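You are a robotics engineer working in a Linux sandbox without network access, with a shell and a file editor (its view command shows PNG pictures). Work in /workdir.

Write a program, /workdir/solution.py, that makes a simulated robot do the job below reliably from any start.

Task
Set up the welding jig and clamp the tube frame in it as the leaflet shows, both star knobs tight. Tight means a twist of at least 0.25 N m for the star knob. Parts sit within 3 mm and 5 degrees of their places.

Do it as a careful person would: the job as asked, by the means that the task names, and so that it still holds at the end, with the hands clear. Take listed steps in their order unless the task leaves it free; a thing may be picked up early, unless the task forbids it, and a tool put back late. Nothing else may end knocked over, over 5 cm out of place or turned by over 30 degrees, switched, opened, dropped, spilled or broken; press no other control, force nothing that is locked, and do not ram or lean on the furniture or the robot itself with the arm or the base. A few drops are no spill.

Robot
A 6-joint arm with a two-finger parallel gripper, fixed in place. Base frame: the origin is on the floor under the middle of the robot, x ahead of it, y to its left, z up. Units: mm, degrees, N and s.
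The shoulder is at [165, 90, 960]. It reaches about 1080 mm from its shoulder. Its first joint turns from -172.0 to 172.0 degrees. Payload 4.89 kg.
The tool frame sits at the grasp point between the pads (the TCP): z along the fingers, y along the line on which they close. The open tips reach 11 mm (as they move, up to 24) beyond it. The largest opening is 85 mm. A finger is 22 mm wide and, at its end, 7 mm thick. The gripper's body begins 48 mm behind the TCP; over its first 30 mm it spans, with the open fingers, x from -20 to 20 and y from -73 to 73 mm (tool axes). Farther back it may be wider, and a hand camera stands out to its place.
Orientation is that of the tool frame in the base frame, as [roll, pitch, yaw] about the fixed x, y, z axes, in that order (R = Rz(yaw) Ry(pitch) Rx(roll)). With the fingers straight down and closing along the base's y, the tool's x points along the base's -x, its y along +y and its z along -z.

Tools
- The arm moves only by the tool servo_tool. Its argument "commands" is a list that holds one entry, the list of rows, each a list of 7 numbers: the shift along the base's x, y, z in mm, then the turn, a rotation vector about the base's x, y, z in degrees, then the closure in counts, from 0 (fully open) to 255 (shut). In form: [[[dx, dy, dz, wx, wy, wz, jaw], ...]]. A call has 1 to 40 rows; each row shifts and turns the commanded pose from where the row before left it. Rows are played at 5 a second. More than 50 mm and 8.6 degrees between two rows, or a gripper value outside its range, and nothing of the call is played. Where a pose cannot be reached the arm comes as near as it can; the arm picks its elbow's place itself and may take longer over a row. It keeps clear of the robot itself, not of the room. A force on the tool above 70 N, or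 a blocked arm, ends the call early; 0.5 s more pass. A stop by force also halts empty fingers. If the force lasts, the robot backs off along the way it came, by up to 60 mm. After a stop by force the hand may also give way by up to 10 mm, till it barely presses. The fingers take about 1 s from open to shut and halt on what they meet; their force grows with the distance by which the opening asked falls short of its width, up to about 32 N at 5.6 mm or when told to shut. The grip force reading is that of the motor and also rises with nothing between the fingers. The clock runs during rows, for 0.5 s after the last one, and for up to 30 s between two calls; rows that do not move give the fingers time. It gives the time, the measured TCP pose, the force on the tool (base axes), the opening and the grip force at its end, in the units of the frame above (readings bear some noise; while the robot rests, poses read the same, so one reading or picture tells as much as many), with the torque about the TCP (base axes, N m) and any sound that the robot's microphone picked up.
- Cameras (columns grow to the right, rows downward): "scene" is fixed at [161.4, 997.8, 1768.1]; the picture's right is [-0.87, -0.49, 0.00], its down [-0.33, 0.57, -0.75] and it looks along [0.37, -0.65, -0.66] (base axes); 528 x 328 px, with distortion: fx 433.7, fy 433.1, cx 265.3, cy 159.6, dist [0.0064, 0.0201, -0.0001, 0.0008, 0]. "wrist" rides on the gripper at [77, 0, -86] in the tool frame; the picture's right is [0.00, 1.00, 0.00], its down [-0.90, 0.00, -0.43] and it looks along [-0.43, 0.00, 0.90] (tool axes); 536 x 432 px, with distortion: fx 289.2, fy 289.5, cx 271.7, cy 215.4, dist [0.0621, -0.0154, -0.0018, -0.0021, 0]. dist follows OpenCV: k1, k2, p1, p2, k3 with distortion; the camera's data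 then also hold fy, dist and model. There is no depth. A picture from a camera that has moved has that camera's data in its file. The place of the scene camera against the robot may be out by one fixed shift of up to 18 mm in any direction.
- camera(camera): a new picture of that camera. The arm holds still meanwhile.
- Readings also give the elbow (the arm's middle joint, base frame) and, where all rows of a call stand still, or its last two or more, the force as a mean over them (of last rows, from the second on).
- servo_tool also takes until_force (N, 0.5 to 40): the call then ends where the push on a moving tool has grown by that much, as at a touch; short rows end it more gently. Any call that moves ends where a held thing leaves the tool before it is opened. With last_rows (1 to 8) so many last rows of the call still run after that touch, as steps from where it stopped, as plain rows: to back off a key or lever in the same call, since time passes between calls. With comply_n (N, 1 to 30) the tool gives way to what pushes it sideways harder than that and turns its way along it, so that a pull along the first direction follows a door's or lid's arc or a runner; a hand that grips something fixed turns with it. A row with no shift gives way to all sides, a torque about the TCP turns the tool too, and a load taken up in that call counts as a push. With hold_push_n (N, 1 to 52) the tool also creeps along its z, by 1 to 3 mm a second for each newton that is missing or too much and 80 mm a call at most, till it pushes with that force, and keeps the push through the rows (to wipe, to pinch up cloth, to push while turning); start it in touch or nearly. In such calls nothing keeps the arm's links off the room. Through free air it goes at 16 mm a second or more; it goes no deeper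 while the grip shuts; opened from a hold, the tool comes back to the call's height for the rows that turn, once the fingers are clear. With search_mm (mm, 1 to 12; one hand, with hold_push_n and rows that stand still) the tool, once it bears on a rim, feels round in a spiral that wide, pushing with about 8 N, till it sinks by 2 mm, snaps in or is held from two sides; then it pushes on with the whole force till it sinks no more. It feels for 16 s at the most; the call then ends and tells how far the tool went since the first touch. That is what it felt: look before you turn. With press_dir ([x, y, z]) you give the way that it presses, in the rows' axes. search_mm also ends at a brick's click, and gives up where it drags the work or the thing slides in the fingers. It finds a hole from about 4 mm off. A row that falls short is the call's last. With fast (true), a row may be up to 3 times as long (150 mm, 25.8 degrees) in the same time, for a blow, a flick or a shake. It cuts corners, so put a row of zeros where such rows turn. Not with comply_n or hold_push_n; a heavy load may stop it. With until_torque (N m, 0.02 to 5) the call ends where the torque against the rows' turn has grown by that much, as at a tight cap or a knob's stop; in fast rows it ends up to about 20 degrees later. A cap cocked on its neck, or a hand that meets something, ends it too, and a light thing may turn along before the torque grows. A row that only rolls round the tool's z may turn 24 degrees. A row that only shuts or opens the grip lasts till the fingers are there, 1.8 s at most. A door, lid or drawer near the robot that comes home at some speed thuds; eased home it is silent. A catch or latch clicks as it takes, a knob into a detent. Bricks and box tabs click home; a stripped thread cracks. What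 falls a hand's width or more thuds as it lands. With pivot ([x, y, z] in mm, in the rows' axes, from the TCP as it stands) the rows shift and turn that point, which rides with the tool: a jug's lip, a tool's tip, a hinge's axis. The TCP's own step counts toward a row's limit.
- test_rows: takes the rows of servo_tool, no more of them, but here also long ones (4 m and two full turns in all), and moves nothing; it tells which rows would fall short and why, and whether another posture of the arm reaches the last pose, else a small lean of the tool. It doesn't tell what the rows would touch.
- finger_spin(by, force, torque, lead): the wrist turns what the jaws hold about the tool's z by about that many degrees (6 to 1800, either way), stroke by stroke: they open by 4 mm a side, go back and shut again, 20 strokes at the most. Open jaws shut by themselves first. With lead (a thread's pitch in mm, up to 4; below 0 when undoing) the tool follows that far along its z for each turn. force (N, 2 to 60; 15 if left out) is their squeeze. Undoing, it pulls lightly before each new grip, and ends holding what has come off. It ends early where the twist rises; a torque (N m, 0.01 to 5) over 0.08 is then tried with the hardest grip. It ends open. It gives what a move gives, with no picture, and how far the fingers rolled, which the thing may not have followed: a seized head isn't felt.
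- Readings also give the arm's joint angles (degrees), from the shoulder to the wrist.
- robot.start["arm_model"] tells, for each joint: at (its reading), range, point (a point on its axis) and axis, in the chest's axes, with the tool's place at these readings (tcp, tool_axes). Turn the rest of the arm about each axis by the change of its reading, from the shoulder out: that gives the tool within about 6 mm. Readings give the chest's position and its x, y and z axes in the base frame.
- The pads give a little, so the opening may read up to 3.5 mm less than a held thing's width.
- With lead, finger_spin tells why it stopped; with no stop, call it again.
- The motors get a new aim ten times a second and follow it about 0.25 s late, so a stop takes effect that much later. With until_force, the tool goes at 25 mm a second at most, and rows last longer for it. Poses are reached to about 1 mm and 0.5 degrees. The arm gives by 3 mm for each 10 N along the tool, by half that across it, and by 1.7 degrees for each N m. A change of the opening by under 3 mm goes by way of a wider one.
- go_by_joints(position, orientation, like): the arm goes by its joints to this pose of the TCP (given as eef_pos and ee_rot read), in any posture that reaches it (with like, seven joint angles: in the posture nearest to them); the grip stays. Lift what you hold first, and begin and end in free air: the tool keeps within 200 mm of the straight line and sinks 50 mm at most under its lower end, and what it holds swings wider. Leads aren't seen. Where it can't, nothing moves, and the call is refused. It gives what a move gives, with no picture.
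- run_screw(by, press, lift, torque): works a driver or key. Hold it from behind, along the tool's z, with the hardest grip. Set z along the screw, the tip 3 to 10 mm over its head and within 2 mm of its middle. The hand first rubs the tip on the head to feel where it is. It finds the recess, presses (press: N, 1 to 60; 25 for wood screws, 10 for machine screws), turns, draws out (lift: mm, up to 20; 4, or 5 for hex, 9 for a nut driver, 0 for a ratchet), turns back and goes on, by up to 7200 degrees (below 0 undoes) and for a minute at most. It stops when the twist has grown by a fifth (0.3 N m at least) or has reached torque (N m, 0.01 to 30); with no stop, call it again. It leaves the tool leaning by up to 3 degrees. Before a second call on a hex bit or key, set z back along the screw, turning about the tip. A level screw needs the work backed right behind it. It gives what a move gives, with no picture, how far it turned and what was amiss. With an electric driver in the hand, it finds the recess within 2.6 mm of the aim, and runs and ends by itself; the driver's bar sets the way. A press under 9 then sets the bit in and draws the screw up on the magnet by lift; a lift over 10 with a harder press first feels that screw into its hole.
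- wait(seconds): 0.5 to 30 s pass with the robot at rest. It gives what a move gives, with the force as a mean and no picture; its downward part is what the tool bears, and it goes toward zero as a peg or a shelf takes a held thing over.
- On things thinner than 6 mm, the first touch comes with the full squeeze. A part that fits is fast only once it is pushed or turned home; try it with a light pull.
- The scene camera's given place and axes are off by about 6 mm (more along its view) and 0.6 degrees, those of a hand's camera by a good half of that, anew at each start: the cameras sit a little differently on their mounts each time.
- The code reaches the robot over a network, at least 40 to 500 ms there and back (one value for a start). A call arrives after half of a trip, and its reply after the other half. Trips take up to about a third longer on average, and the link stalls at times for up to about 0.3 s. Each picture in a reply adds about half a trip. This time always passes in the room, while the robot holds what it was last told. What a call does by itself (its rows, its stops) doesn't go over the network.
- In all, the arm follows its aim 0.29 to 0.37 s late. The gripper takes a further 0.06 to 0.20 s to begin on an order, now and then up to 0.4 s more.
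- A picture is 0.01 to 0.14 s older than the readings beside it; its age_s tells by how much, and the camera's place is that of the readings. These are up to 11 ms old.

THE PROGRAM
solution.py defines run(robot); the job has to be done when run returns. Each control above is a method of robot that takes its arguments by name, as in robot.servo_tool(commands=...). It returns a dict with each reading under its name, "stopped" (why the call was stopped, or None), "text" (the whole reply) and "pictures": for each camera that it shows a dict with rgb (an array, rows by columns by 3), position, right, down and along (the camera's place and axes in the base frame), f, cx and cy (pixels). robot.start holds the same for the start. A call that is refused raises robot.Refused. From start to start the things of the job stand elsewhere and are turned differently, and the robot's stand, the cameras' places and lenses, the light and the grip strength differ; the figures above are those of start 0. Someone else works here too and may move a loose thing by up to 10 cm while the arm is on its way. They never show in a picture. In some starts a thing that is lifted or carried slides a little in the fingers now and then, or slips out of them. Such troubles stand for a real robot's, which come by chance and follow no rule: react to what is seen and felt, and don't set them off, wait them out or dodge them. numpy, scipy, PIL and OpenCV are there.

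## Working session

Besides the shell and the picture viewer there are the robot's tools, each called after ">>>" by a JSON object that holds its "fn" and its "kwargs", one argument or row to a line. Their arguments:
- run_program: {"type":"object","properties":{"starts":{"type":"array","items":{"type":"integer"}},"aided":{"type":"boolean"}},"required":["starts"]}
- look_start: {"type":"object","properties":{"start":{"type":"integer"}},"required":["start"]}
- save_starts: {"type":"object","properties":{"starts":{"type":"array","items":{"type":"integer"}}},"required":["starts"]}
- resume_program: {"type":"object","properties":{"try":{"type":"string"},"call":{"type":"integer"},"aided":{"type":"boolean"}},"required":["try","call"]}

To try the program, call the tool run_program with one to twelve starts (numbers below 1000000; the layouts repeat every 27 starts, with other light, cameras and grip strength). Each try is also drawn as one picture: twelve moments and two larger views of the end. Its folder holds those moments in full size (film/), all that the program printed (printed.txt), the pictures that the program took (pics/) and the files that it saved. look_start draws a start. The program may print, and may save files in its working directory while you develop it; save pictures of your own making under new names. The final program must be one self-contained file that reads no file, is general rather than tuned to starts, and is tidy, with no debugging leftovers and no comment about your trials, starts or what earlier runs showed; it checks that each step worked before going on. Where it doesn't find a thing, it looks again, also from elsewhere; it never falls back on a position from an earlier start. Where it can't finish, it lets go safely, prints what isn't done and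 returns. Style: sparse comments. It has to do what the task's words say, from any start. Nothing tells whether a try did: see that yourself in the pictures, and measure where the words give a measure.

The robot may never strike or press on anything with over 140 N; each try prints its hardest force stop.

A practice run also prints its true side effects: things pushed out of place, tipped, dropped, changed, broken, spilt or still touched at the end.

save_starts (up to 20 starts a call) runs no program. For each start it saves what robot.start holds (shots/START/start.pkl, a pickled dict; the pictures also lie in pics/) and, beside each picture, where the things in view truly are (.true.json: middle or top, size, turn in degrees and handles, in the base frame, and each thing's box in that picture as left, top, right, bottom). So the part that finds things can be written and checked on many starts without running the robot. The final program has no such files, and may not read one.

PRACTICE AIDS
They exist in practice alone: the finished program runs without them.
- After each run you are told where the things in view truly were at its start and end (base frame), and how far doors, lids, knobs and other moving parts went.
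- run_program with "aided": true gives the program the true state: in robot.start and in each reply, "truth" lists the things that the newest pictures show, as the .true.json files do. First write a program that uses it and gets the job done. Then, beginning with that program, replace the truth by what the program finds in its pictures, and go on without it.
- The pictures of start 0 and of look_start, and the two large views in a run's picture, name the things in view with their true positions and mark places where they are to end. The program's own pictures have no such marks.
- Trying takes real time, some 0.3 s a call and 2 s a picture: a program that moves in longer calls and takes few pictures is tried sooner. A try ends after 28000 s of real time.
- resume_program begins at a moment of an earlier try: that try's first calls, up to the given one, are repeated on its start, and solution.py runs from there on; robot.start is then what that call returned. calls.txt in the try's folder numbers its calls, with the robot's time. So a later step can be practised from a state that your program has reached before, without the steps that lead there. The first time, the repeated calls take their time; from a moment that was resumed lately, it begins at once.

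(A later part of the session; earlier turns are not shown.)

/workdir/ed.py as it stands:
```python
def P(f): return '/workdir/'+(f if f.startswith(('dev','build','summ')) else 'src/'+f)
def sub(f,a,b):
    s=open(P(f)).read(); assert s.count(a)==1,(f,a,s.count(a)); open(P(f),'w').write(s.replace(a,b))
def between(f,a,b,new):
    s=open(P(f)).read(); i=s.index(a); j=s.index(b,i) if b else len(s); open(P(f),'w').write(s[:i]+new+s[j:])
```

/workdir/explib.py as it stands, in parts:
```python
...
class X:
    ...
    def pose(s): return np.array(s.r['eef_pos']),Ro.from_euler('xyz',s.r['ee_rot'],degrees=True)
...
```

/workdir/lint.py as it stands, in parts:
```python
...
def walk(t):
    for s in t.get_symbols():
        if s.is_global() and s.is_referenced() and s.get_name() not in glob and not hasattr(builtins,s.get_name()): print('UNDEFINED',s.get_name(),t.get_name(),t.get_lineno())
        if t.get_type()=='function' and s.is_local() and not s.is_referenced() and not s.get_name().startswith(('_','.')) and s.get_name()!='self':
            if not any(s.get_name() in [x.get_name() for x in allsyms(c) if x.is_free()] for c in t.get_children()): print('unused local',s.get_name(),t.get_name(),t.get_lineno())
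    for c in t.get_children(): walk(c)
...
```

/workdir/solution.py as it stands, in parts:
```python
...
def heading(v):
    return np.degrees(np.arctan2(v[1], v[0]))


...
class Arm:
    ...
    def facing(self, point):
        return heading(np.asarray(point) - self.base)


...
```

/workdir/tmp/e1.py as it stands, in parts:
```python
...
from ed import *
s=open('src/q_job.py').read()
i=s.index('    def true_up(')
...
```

```bash
cd /workdir && python build.py && cat src/d_find.py && grep -n "#" solution.py && awk 'length>135' solution.py | wc -l && python - <<'E'
import ast,re
s=open('solution.py').read(); t=ast.parse(s)
names=[n.name for n in ast.walk(t) if isinstance(n,(ast.FunctionDef,ast.ClassDef))]+[x.id for n in t.body if isinstance(n,ast.Assign) for tg in n.targets for x in ast.walk(tg) if isinstance(x,ast.Name)]
print([n for n in names if len(re.findall(r'\b'+n+r'\b',s))<2])
print([m.start() for m in re.finditer(r'\n\n\n\n',s)], re.findall(r'open\(|pickle|truth|print\(',s))
E
```

```text
def chroma(rgb):
    smooth = cv2.GaussianBlur(rgb, (0, 0), 0.7) + 4.0
    return np.log(smooth[..., [0, 2]] / smooth[..., 1:2])


def wood_tone(view, guess=(0.24, -0.33), spread=0.2):
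    """The bench top's chroma in this picture."""
    tones, tone = chroma(view.rgb)[view.clear > 0][::5], np.array(guess)
    for width in (spread, 0.08):
        near = np.abs(tones - tone).max(1) < width
        if near.sum() > 1500:
            tone = np.median(tones[near], 0)
    return tone


def stand_out(values, plain):
    """The values less those of the plain pixels round about."""
    values = (values - np.median(values[plain] if plain.any() else values)).astype(np.float32)
    plain = cv2.erode(plain.astype(np.float32), np.ones((5, 5)))
    filled = cv2.blur(values * plain, (61, 61)) / (cv2.blur(plain, (61, 61)) + 1e-3)
    around = cv2.medianBlur(np.clip(np.where(plain > 0, values, filled) * 80 + 128.5, 0, 255).astype(np.uint8), 81)
    return values - (around - 128.0) / 80


def colour_evidence(view, wood):
    """For each colour, a map that is positive where the picture has that colour."""
    red, blue = np.moveaxis(chroma(view.rgb) - wood_tone(view, wood, 0.08), 2, 0)
    grey = (0.36 * blue - 0.24 * red) / 0.18
    gleam = np.minimum((-red - blue - 0.13) / 0.06, (0.14 - np.abs(red + 0.19)) / 0.03)
    maps = {"brass": np.maximum(np.minimum((-blue - 0.25) / 0.15, (0.5 - red) / 0.15), gleam),
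            "red": (red - 0.45) / 0.25,
            "steel": np.minimum.reduce([(grey - 0.3) / 0.2, (1.65 - grey) / 0.2, -gleam]),
            "blue": (grey - 1.6) / 0.3}
    brown = (grey < 0.45) & (maps["brass"] < 0) & (maps["red"] < 0)
    shade = np.log(cv2.GaussianBlur(view.rgb[..., 1], (0, 0), 0.7) + 4.0)
    rusty = stand_out(2.0 * (red + blue) - 0.8 * shade, brown & (view.clear > 0))
    maps["rust"] = np.where(brown | ((rusty > 1.0) & (grey < 0.9) & (red < 0.45)), (rusty - 0.25) / 0.15, -1)
    maps["brown"] = np.minimum(np.where(brown, 1.0, -1.0), (red + 0.06) / 0.04)
    maps["knob"] = np.maximum.reduce([maps["red"], maps["steel"], (rusty - 0.6) / 0.3])
    return {name: values.astype(np.float32) for name, values in maps.items()}


def twisted(pose, about, twist):
    """The pose shifted by twist[:3] and turned about a point by the rotation vector twist[3:] (degrees)."""
    spin = Rotation.from_rotvec(twist[3:], degrees=True).as_matrix()
    return Pose(about + spin @ (pose.p - about) + twist[:3], spin @ pose.R)


def align(thing, views, freedoms, measure, reaches, stiffness=0.05, contour=Thing.outline, swell=False):
    """Moves the thing along these twists till its outline lies on the edges that measure() finds.

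    With swell, the edges may all lie a little outside or inside the outline, as those of colour patches do.
    """
    freedoms, total = np.array(freedoms, float), np.zeros(len(freedoms) + 1)
    springs = np.r_[np.full(len(freedoms), stiffness), 4.0]
    for reach in reaches:
        slopes, offsets, weights = [], [], []
        for view in views:
            points, pixels, normals = contour(thing, view)
            offset, weight = measure(view, points, pixels, normals, reach)
            moves = freedoms[:, None, :3] + np.cross(np.radians(freedoms[:, None, 3:]), points - thing.centre)
            slopes.append(np.sum((view.project(points + 0.1 * moves) - pixels) * normals, 2).T * 10)
            offsets.append(offset)
            weights.append(weight)
        slopes, offsets, weights = np.vstack(slopes), np.concatenate(offsets), np.concatenate(weights)
        slopes, step = np.c_[slopes, np.full(len(slopes), float(swell))], np.zeros(len(total))
        for scale in (reach, reach / 2, reach / 4, reach / 4):
            trust = weights / (1 + ((offsets - slopes @ step) / scale) ** 2)
            step = np.linalg.solve(slopes.T * trust @ slopes + np.diag(springs), slopes.T * trust @ offsets - springs * total)
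        total[:-1] += step[:-1]
        thing.pose = twisted(thing.pose, thing.centre, step[:-1] @ freedoms)


def sharp_edges(view, points, pixels, normals, reach, steepest=np.inf):
    offset, strength = view.edges(pixels, normals, reach, steepest=steepest)
    return offset, np.clip(strength / (0.1 * view.sample(view.rgb, pixels).mean(1) + 2) - 0.3, 0, 1)


def edge_scores(view, thing, twists, contour, steepest=np.inf):
    """For each twist of the thing, how much of its contour then lies on edges of the picture (0 to 1)."""
    points, _, normals = contour(thing, view)
    spins = Rotation.from_rotvec(twists[:, 3:], degrees=True).as_matrix()
    pixels = view.project((points - thing.centre) @ spins.transpose(0, 2, 1) + (thing.centre + twists[:, None, :3]))
    across = sum(view.sample(slope, pixels) * normals[:, i, None] for i, slope in enumerate(view.slopes))
    seen = view.sees(pixels)
    return np.sum(np.tanh(np.linalg.norm(np.minimum(across, steepest), axis=2)) * seen, 1) / (seen.sum(1) + 10)


def resting_freedoms(thing):
    """The ways in which a thing that rests on a level surface can move and look different."""
    round_from_above = not thing.kind.period and abs(thing.pose.R[2, 2]) > 0.98
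    return np.eye(6)[[0, 1] if round_from_above else [0, 1, 5]]


class Finder:
    """Explains the coloured patches in a set of pictures by known shapes."""

    def __init__(self, bench, views, known=()):
        self.bench, self.views = bench, views
        self.maps = {view: bench.evidence(view) for view in views}
        self.known = bench.solids + bench.studs
        for thing in known:
            self.explain(thing)

    def explain(self, thing):
        """Blanks the evidence that a known thing accounts for. Other parts may lie on a long one."""
        self.known.append(thing)
        others = {"brass", "red", "steel"} - {thing.kind.colour} if thing.kind.long else set()
        if thing.kind in TUBES and thing in self.bench.mounted:
            others.add("knob")
        for view in self.showing(thing):
            maps, covered = self.maps[view], cv2.dilate(view.draw(thing.blocks()), np.ones((5, 5))) > 0
            for colour, values in maps.items():
                if colour not in others:
                    values[covered] = 0
            np.copyto(maps["knob"], maps["red"], where=covered & (maps["red"] > 0))

    def showing(self, thing):
        return [view for view in self.views if view.frames(thing.pose(thing.kind.cloud[::23])).any()]

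    def visible(self, view, points):
        """Which of the points no known thing hides."""
        eye, middle = view.pose.p, points.mean(0)
        aside = np.linalg.norm(np.cross([thing.centre - eye for thing in self.known], unit(middle - eye)), axis=1)
        spread, hidden = np.linalg.norm(points - middle, axis=1).max(), np.zeros(len(points), bool)
        for thing, far in zip(self.known, aside):
            if far < thing.kind.radius + spread:
                hidden |= thing.hides(eye, points)
        return ~hidden

    def edges(self, view, points, pixels, normals, reach):
        offset, strength = view.edges(pixels, normals, reach)
        weight = np.clip(strength / (0.03 * view.sample(view.rgb, pixels).mean(1) + 1.5) - 0.5, 0, 1)
        return offset, weight * self.visible(view, points)

    def crispness(self, thing):
        """The share of the thing's visible contours that lies on edges of the pictures."""
        hits = count = 0.0
        for view in self.showing(thing):
            points, pixels, normals = thing.contours(view)
            offset, weight = self.edges(view, points, pixels, normals, 3.0)
            hits += weight @ np.exp(-0.5 * (offset / 1.2) ** 2)
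            count += np.sum(self.visible(view, points) & view.sees(pixels - 4 * normals) & view.sees(pixels + 4 * normals))
        return hits / (count + 10)

    def transitions(self, colour):
        def measure(view, points, pixels, normals, reach):
            steps = np.arange(-reach - 2.0, reach + 2.01, 0.5)
            values = view.sample(self.maps[view][colour], pixels[:, None] + normals[:, None] * steps[None, :, None])
            drop = -ndimage.gaussian_filter1d(values, 2.0, axis=1, order=1)
            best = 4 + np.argmax((drop * np.exp(-0.3 * (steps / reach) ** 2))[:, 4:-4], 1)
            rows = np.arange(len(pixels))
            inner, outer = values[rows, best - 4], values[rows, best + 4]
            window = np.maximum(drop[rows[:, None], best[:, None] + np.arange(-3, 4)], 1e-6) ** 2
            offset = steps[best] + 0.5 * (window @ np.arange(-3, 4)) / window.sum(1)
            return offset, np.clip(np.minimum(inner, -outer) * 2, 0, 1) * self.visible(view, points)
        return measure

    def judge(self, thing):
        """How well the outline fits (0 to 1), how much of it the best view shows, and the area it explains."""
        good = counted = shown = gain = 0.0
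        for view in self.showing(thing):
            values = self.maps[view][thing.kind.colour]
            points, pixels, normals = thing.outline(view)
            size = np.sort(thing.kind.high - thing.kind.low)[1] * view.focal[0] / np.linalg.norm(thing.centre - view.pose.p)
            margin = np.clip(size / 9, 2.0, 4.0)
            inner, outer = view.sample(values, pixels - 0.9 * margin * normals), view.sample(values, pixels + 1.2 * margin * normals)
            known = (np.abs(inner) > 0.01) & (np.abs(outer) > 0.01) & self.visible(view, points)
            crisp = sharp_edges(view, points, pixels, normals, 2.0)[1] > 0.2 if thing.kind is BARREL else True
            good += np.sum(known & (inner > 0) & (outer < 0) & crisp)
            counted += known.sum()
            shown = max(shown, known.mean())
            core = thing.pose(thing.kind.core)
            gain += np.mean(view.sample(values, view.project(core)) * self.visible(view, core)) * view.draw(thing.blocks()).sum()
        return good / max(counted, 1) * (0.7 if thing.kind is KNOB and not self.cap_agrees(thing) else 1), shown, gain

    def cap_agrees(self, knob):
        """Whether the knob's red cap shows just where this pose has it facing a camera."""
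        votes = 0.0
        for view in self.showing(knob):
            facing = unit(view.pose.p - knob.centre) @ knob.pose.R[:, 2]
            end = knob.pose([[0, 0, KNOB.height * (facing > 0)]])
            votes += facing * view.sample(self.maps[view]["red"], view.project(end))[0] * (abs(facing) > 0.35)
        return votes >= 0

    def guess(self, view, pixel, kind, rest, floor, sunk):
        """The pose of this kind, in this rest on this level, that best covers the patch round the pixel."""
        points = kind.core @ rest.T
        lift = floor - sunk - (kind.corners @ rest[2]).min()
        span = kind.high - kind.low
        long_side = np.argmax(span) if kind.period else 2
        along = np.linspace(-0.45, 0.45, int(span[long_side] / 7) + 2)
        spine = (kind.middle + np.outer(along, span * np.eye(3)[long_side])) @ rest.T
        period = kind.period if rest[2, 2] > 0.98 else 360.0 if kind.period or rest[2, 2] > -0.98 else 0.0
        yaws = np.arange(0, max(period, 1), 4.0 if span.max() > 100 else 15.0)
        spins = Rotation.from_rotvec(np.outer(yaws, UP), degrees=True).as_matrix()
        hits = view.on_level(np.tile(pixel, (len(spine), 1)), lift + spine[:, 2])
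        origins = hits[None] - np.einsum("yij,sj->ysi", spins, spine)
        above = points[:, 2] + lift >= floor
        clouds = (origins[:, :, None] + np.einsum("yij,pj->ypi", spins, points)[:, None]).reshape(-1, len(points), 3)
        cover = lambda v, which: v.sample(self.maps[v][kind.colour], v.project(clouds[which])) * above
        leaders = np.argsort(-cover(view, slice(None)).sum(1))[:120]
        votes = np.hstack([cover(v, leaders) for v in self.views if v is view or v.frames(clouds[leaders[0]]).any()])
        best = np.argmax(votes.sum(1))
        yaw, place = np.unravel_index(leaders[best], origins.shape[:2])
        return Thing(kind, Pose(origins[yaw, place], spins[yaw] @ rest), votes[best].sum() / (np.abs(votes[best]).sum() + 1))

    def fit(self, thing, reaches=(10, 6, 4, 2.5)):
        """Fits the thing to the colour patches; returns how much it is worth as an explanation of them."""
        views = self.showing(thing)
        if views:
            freedoms = np.eye(6) if thing.askew and len(views) > 1 else resting_freedoms(thing)
            align(thing, views, freedoms, self.transitions(thing.kind.colour), reaches, swell=True)
        thing.quality, shown, gain = self.judge(thing)
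        sound = thing.quality > 0.6 and shown > 0.4 and thing.bottom > self.bench.table - 3
        return gain * thing.quality ** 2 if sound else 0.0

    def snap(self, thing, reaches=(4, 3, 2)):
        """A copy of the thing that is fitted to the edges; its quality tells how well."""
        trial, views = Thing(thing.kind, thing.pose, askew=thing.askew), self.showing(thing)
        if views:
            freedoms = np.eye(6) if thing.askew and len(views) > 1 else resting_freedoms(thing)
            align(trial, views, freedoms, self.edges, reaches, 0.2, Thing.contours)
            trial.quality = self.crispness(trial)
        return trial

    def seek(self, thing):
        """The resting pose near this one in which the thing's contours best follow the edges."""
        twists = np.pad(box(*[np.arange(-7.5, 8, 1.5)] * 2, (0,)), ((0, 0), (0, 3)))
        lying = abs(thing.pose.R[2, 2]) < 0.9 and thing.kind.height < 30
        yaws = (0,) if thing.kind.long else range(0, 360, 20) if lying else range(0, 60, 15) if thing.kind is KNOB else (0,)
        options = []
        for yaw in yaws:
            turned = Thing(thing.kind, twisted(thing.pose, thing.centre, yaw * np.eye(6)[5]))
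            scores = sum((edge_scores(view, turned, twists, Thing.contours) for view in self.showing(thing)), np.zeros(len(twists)))
            options.append((scores.max(), turned.pose.moved(twists[np.argmax(scores), :3])))
        return self.snap(Thing(thing.kind, max(options, key=lambda option: option[0])[1]))

    def guesses(self, view, pixel, kind, thorough):
        """Poses in which this kind may be resting at the pixel."""
        floors = self.bench.floors(view, pixel, [thing for thing in self.known if thorough and thing.kind.colour and thing.kind.long])
        rests = kind.rests if thorough else kind.rests[:2 if kind in (STOP, LOCATOR) else 1]
        ways = list(itertools.product(rests, floors, [0.0]))
        if kind in (STOP, LOCATOR):
            ways += [(kind.rests[0], floor, SHANK) for floor in self.bench.floors(view, pixel)[1:]]
        for rest, floor, sunk in ways:
            thing = self.guess(view, pixel, kind, rest, floor, sunk)
            if thing.quality > 0.15 and self.bench.bears(thing, floor):
                if kind.period == 360 or abs(rest[2, 2]) < 0.5 and kind in ONE_WAY_UP:
                    yield Thing(kind, twisted(thing.pose, thing.centre, 180.0 * np.eye(6)[5]))
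                yield thing

    def identify(self, view, pixel, radius, kinds, lost):
        """The thing that best explains the patch of this radius (mm) round the pixel, or None."""
        guesses = []
        for kind in kinds:
            sides = np.sort(kind.high - kind.low)
            if 0.22 * sides[0] < radius < 1.2 * sides[1] and view.sample(self.maps[view][kind.colour], [pixel])[0] > 0:
                guesses += self.guesses(view, pixel, kind, kind in lost)
        fits = [Thing(guess.kind, guess.pose) for guess in guesses]
        worths = [self.fit(thing) * (1.0 if thing.upright or thing.kind.long else 0.85) for thing in fits]
        best = fits[np.argmax(worths)] if max(worths, default=0) > 0 else None
        if best and best.quality > 0.9 and best.bottom < self.bench.table + 2 and best.kind is not BARREL:
            return best
        options = [self.seek(guess) for guess in guesses if guess.kind in lost]
        options += [self.snap(thing) for thing in fits if thing.kind in lost or thing is best]
        for thing in sorted((thing for thing in fits if thing.kind in lost), key=lambda thing: -self.judge(thing)[2])[:4]:
            trial = Thing(thing.kind, thing.pose, askew=True)
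            self.fit(trial, (14, 10, 10, 6, 4, 2.5))
            options.append(self.snap(trial, (6, 6, 4, 3, 2)))
        for thing in sorted((thing for thing in options if thing.kind in lost), key=lambda thing: -thing.quality)[:3]:
            options.append(self.snap(Thing(thing.kind, thing.pose, askew=True), (6, 6, 4, 3, 2)))
        ranked = [(self.merit(thing), thing) for thing in options if thing.quality > 0.45]
        merit, thing = max(ranked, key=lambda option: option[0], default=(0, None))
        return thing if merit > 0 else best if best and best.quality > 0.85 else None

    def merit(self, thing):
        """How much a thing that was fitted to the edges is worth as an explanation of the pictures."""
        agreement, shown, gain = self.judge(thing)
        sound = agreement > 0.3 and (shown > 0.25 or thing.quality > 0.66) and thing.bottom > self.bench.table - 3
        if sound and (thing.askew or thing.kind.long or not thing.upright):
            gap = min(other.gap(thing.cloud()) for other in self.known)
            sound = gap > -6 and (gap < 6 or thing.bottom < self.bench.table + 3)
        return np.sqrt(max(gain, 0) * agreement) * (thing.quality - 0.06 * thing.askew) ** 3 * sound

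    def patches(self, colours):
        """(radius in mm, view, pixel, colour) of the middles of all patches, the well seen ones first."""
        found = []
        for view, colour in itertools.product(self.views, colours):
            mask = cv2.morphologyEx((self.maps[view][colour] > 0).astype(np.uint8), cv2.MORPH_CLOSE, np.ones((3, 3)))
            depth = cv2.distanceTransform(np.pad(mask, 1), cv2.DIST_L2, 5)[1:-1, 1:-1]
            peaks = np.argwhere((depth == ndimage.maximum_filter(depth, 15)) & (depth > 2.4))
            taken = []
            for row, column in peaks:
                if all(np.hypot(row - r, column - c) > 12 for r, c in taken):
                    taken.append((row, column))
                    pixel = np.array([column, row], float)
                    distance = np.linalg.norm(view.on_level([pixel], self.bench.table + 15)[0] - view.pose.p)
                    found.append((depth[row, column] * distance / view.focal[0], distance, view, pixel, colour))
        return sorted(found, key=lambda patch: -patch[0] / patch[1])

    def ring_score(self, view, centres):
        """How clearly each centre is a dark bore in a lighter brown ring."""
        shade = np.log(view.rgb.mean(2) + 4.0)
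        around = view.project(centres[:, None] + ring(9.0, 0, 12))
        inside = view.sample(shade, view.project(centres[:, None] + ring(3.5, 0, 6))).mean(1)
        brown = np.mean(view.sample(self.maps[view]["brown"], around) > 0, 1) > 0.7
        seen = np.all(view.sees(around), 1)
        return np.where(brown & seen, view.sample(shade, around).min(1) - inside, 0)

    def standing_barrels(self, patches):
        """Barrels on end differ little from the wood, so they are known by their bore."""
        barrels = []
        for _, _, view, pixel, colour in patches:
            for floor in self.bench.floors(view, pixel) if colour == "rust" else ():
                centres = view.on_level([pixel], floor + 22) + box(*[np.arange(-12, 12.1, 1.5)] * 2, (0,))
                score = self.ring_score(view, centres)
                barrel = Thing(BARREL, Pose(centres[np.argmax(score)] - 22 * UP), 1.0)
                if score.max() > 0.3 and self.bench.bears(barrel, floor):
                    top = barrel.pose(22 * UP) + box(*[np.arange(-3, 3.1, 1.5)] * 2, (0,))
                    scores = {v: self.ring_score(v, top).max() for v in self.showing(barrel)}
                    views = [v for v in scores if scores[v] > 0.3]
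                    rim = barrel.pose(ring(10, 22))
                    doubts = [v for v in scores if v not in views and v.sees(v.project(rim)).all() and self.visible(v, rim).all()]
                    if max(scores.values(), default=0) > 0.6 and len(doubts) <= len(views):
                        align(barrel, views, resting_freedoms(barrel), sharp_edges, (3, 2), contour=Thing.rims)
                        barrels.append(barrel)
                        self.explain(barrel)
        return barrels

    def confirm(self, thing, least):
        """Refits a thing that was seen before; False if the pictures show that it is no longer there."""
        if thing.kind is BARREL and thing.upright:
            top = thing.pose(22 * UP) + box(*[np.arange(-4, 4.1, 1.0)] * 2, (0,))
            views = [v for v in self.views if self.visible(v, thing.pose(ring(14, 22))).all()
                     and np.all(v.sample(self.maps[v]["brown"], v.project(thing.pose(ring(14, 22)))) != 0)]
            good = [v for v in views if self.ring_score(v, top).max() > 0.25]
            if good:
                thing.pose = Pose(top[np.argmax(self.ring_score(good[-1], top))] - 22 * UP)
                align(thing, good, resting_freedoms(thing), sharp_edges, (3, 2), contour=Thing.rims)
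            return bool(good) or not views
        trial = Thing(thing.kind, thing.pose, askew=thing.askew)
        if self.judge(trial)[1] < 0.5:
            return True
        fitted = self.fit(trial, (5, 3, 2)) > 0
        if trial.quality < 0.9:
            snapped = self.snap(thing)
            if snapped.quality > least - 0.12 and self.judge(snapped)[2] > 0:
                thing.pose = snapped.pose if snapped.quality > 0.5 else thing.pose
                return True
        if fitted and self.judge(trial)[1] > 0.8:
            thing.pose = trial.pose
        return trial.quality > least

    def find(self, kinds, lost=()):
        """Things of these kinds that the pictures show. Lost ones may have come to rest in any way."""
        patches, lost = self.patches({kind.colour for kind in kinds if kind is not KNOB or KNOB in lost}), list(lost)
        things = self.standing_barrels(patches) if BARREL in kinds else []
        faint = {"knob": KNOB, "rust": BARREL}
        for radius, _, view, pixel, colour in sorted(patches, key=lambda patch: patch[4] in faint):
            if view.sample(self.maps[view][colour], [pixel])[0] > 0 and (colour not in faint or faint[colour] in lost):
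                thing = self.identify(view, pixel, radius, [k for k in kinds if k.colour == colour or k is KNOB], lost)
                if thing:
                    things.append(thing)
                    self.explain(thing)
                    if thing.kind in lost and thing.quality > 0.7:
                        lost.remove(thing.kind)
        return things
19:# The jig's frame: origin in the middle of the plate's top, x from row A to row E, y from column 7 to column 1.
435:# The leaflet's steps in their order, with each part's place in the jig's frame.
447:# How far above its place each kind first meets what takes it.
1035:# How well a mounted part must match its picture, where the holes and studs round it could pass for it.
1275:# For each kind: the width between the pads, the height of the gripped spot, and how far the tips pass that spot.
1582:# Spots on the plate, with the camera's turn, pitch and distance, from which the plate and the camera are measured.
1652:# Where a tube is first set down, seen from its place: off its stops and clear of the other tubes' ends.
1
['__call__', '__matmul__']
[] ['print(']
```

```bash
cd /workdir && awk 'length>135' solution.py; cat > t74.py <<'E'
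import sys,glob,collections
S=collections.defaultdict(list)
for d in sorted(glob.glob('runs/0[12][0-9]_start*')):
    if int(d[5:8])<18 or d.endswith(('023_start145',)): continue
    try: L=open(d+'/log.txt').read().split('\n')
    except: continue
    for l in L:
        n,_,r=l.strip().partition(' ')
        if r.startswith('> measure'): mk=r[10:].split('@')[0]
        if r.startswith('< seat_on_jig'): S[mk].append((float(r[14:]),d.split('start')[1]))
for k in ('stop pin','locating pin','hinge barrel','washer'): print(k,len(S[k]),sorted(S[k])[:12])
E
python t74.py
```

```text
        yaws = heading(thing.pose.R[:, 0]) + np.array([0, 180]) if thing.kind.long else self.arm.facing(thing.centre) + np.array([0, 100])
stop pin 420 [(0.66, '102'), (0.66, '141'), (0.66, '4'), (0.66, '7'), (0.67, '107'), (0.67, '112'), (0.67, '114'), (0.67, '123'), (0.67, '139'), (0.67, '4'), (0.68, '101'), (0.68, '114')]
locating pin 135 [(0.48, '129'), (0.57, '129'), (0.77, '112'), (0.78, '107'), (0.79, '101'), (0.79, '107'), (0.79, '6'), (0.8, '100'), (0.8, '108'), (0.8, '114'), (0.8, '123'), (0.8, '134')]
hinge barrel 129 [(0.74, '103'), (0.75, '102'), (0.75, '11'), (0.75, '146'), (0.76, '100'), (0.76, '11'), (0.76, '114'), (0.76, '122'), (0.76, '132'), (0.76, '141'), (0.76, '146'), (0.76, '6')]
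washer 131 [(0.77, '141'), (0.78, '112'), (0.78, '112'), (0.79, '118'), (0.79, '4'), (0.79, '6'), (0.8, '121'), (0.8, '133'), (0.8, '145'), (0.8, '145'), (0.81, '109'), (0.81, '115')]
```

```bash
cd /workdir && python - <<'E'
from ed import *
sub('q_job.py','''        yaws = heading(thing.pose.R[:, 0]) + np.array([0, 180]) if thing.kind.long else self.arm.facing(thing.centre) + np.array([0, 100])
''','''        yaws = np.add(heading(thing.pose.R[:, 0]), (0, 180)) if thing.kind.long else np.add(self.arm.facing(thing.centre), (0, 100))
''')
E
python build.py && python lint.py solution.py | grep -v "unused local"; python -c "import solution" && rm -rf tmp/src_v10 && cp -r src tmp/src_v10 && cp solution.py tmp/solution_v10.py; tail -15 solution.py
```

```text
UNDEFINED self top 471
lines 2136


def run(robot):
    arm, job, faults = Arm(robot), None, []
    try:
        job = Job(arm, explore(arm))
        trouble = job.do()
        faults += [str(trouble)] if trouble else []
        job.stand_clear()
    except (Trouble, ValueError) as trouble:
        faults.append(str(trouble))
    left = [kind.name for kind, _ in job.open_places()] if job else [kind.name for kind in KINDS]
    if left:
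        faults.append("still to be mounted: " + ", ".join(left))
    print("Not done: " + "; ".join(faults) if faults else "The frame is clamped in the jig and both knobs are tight.")
```

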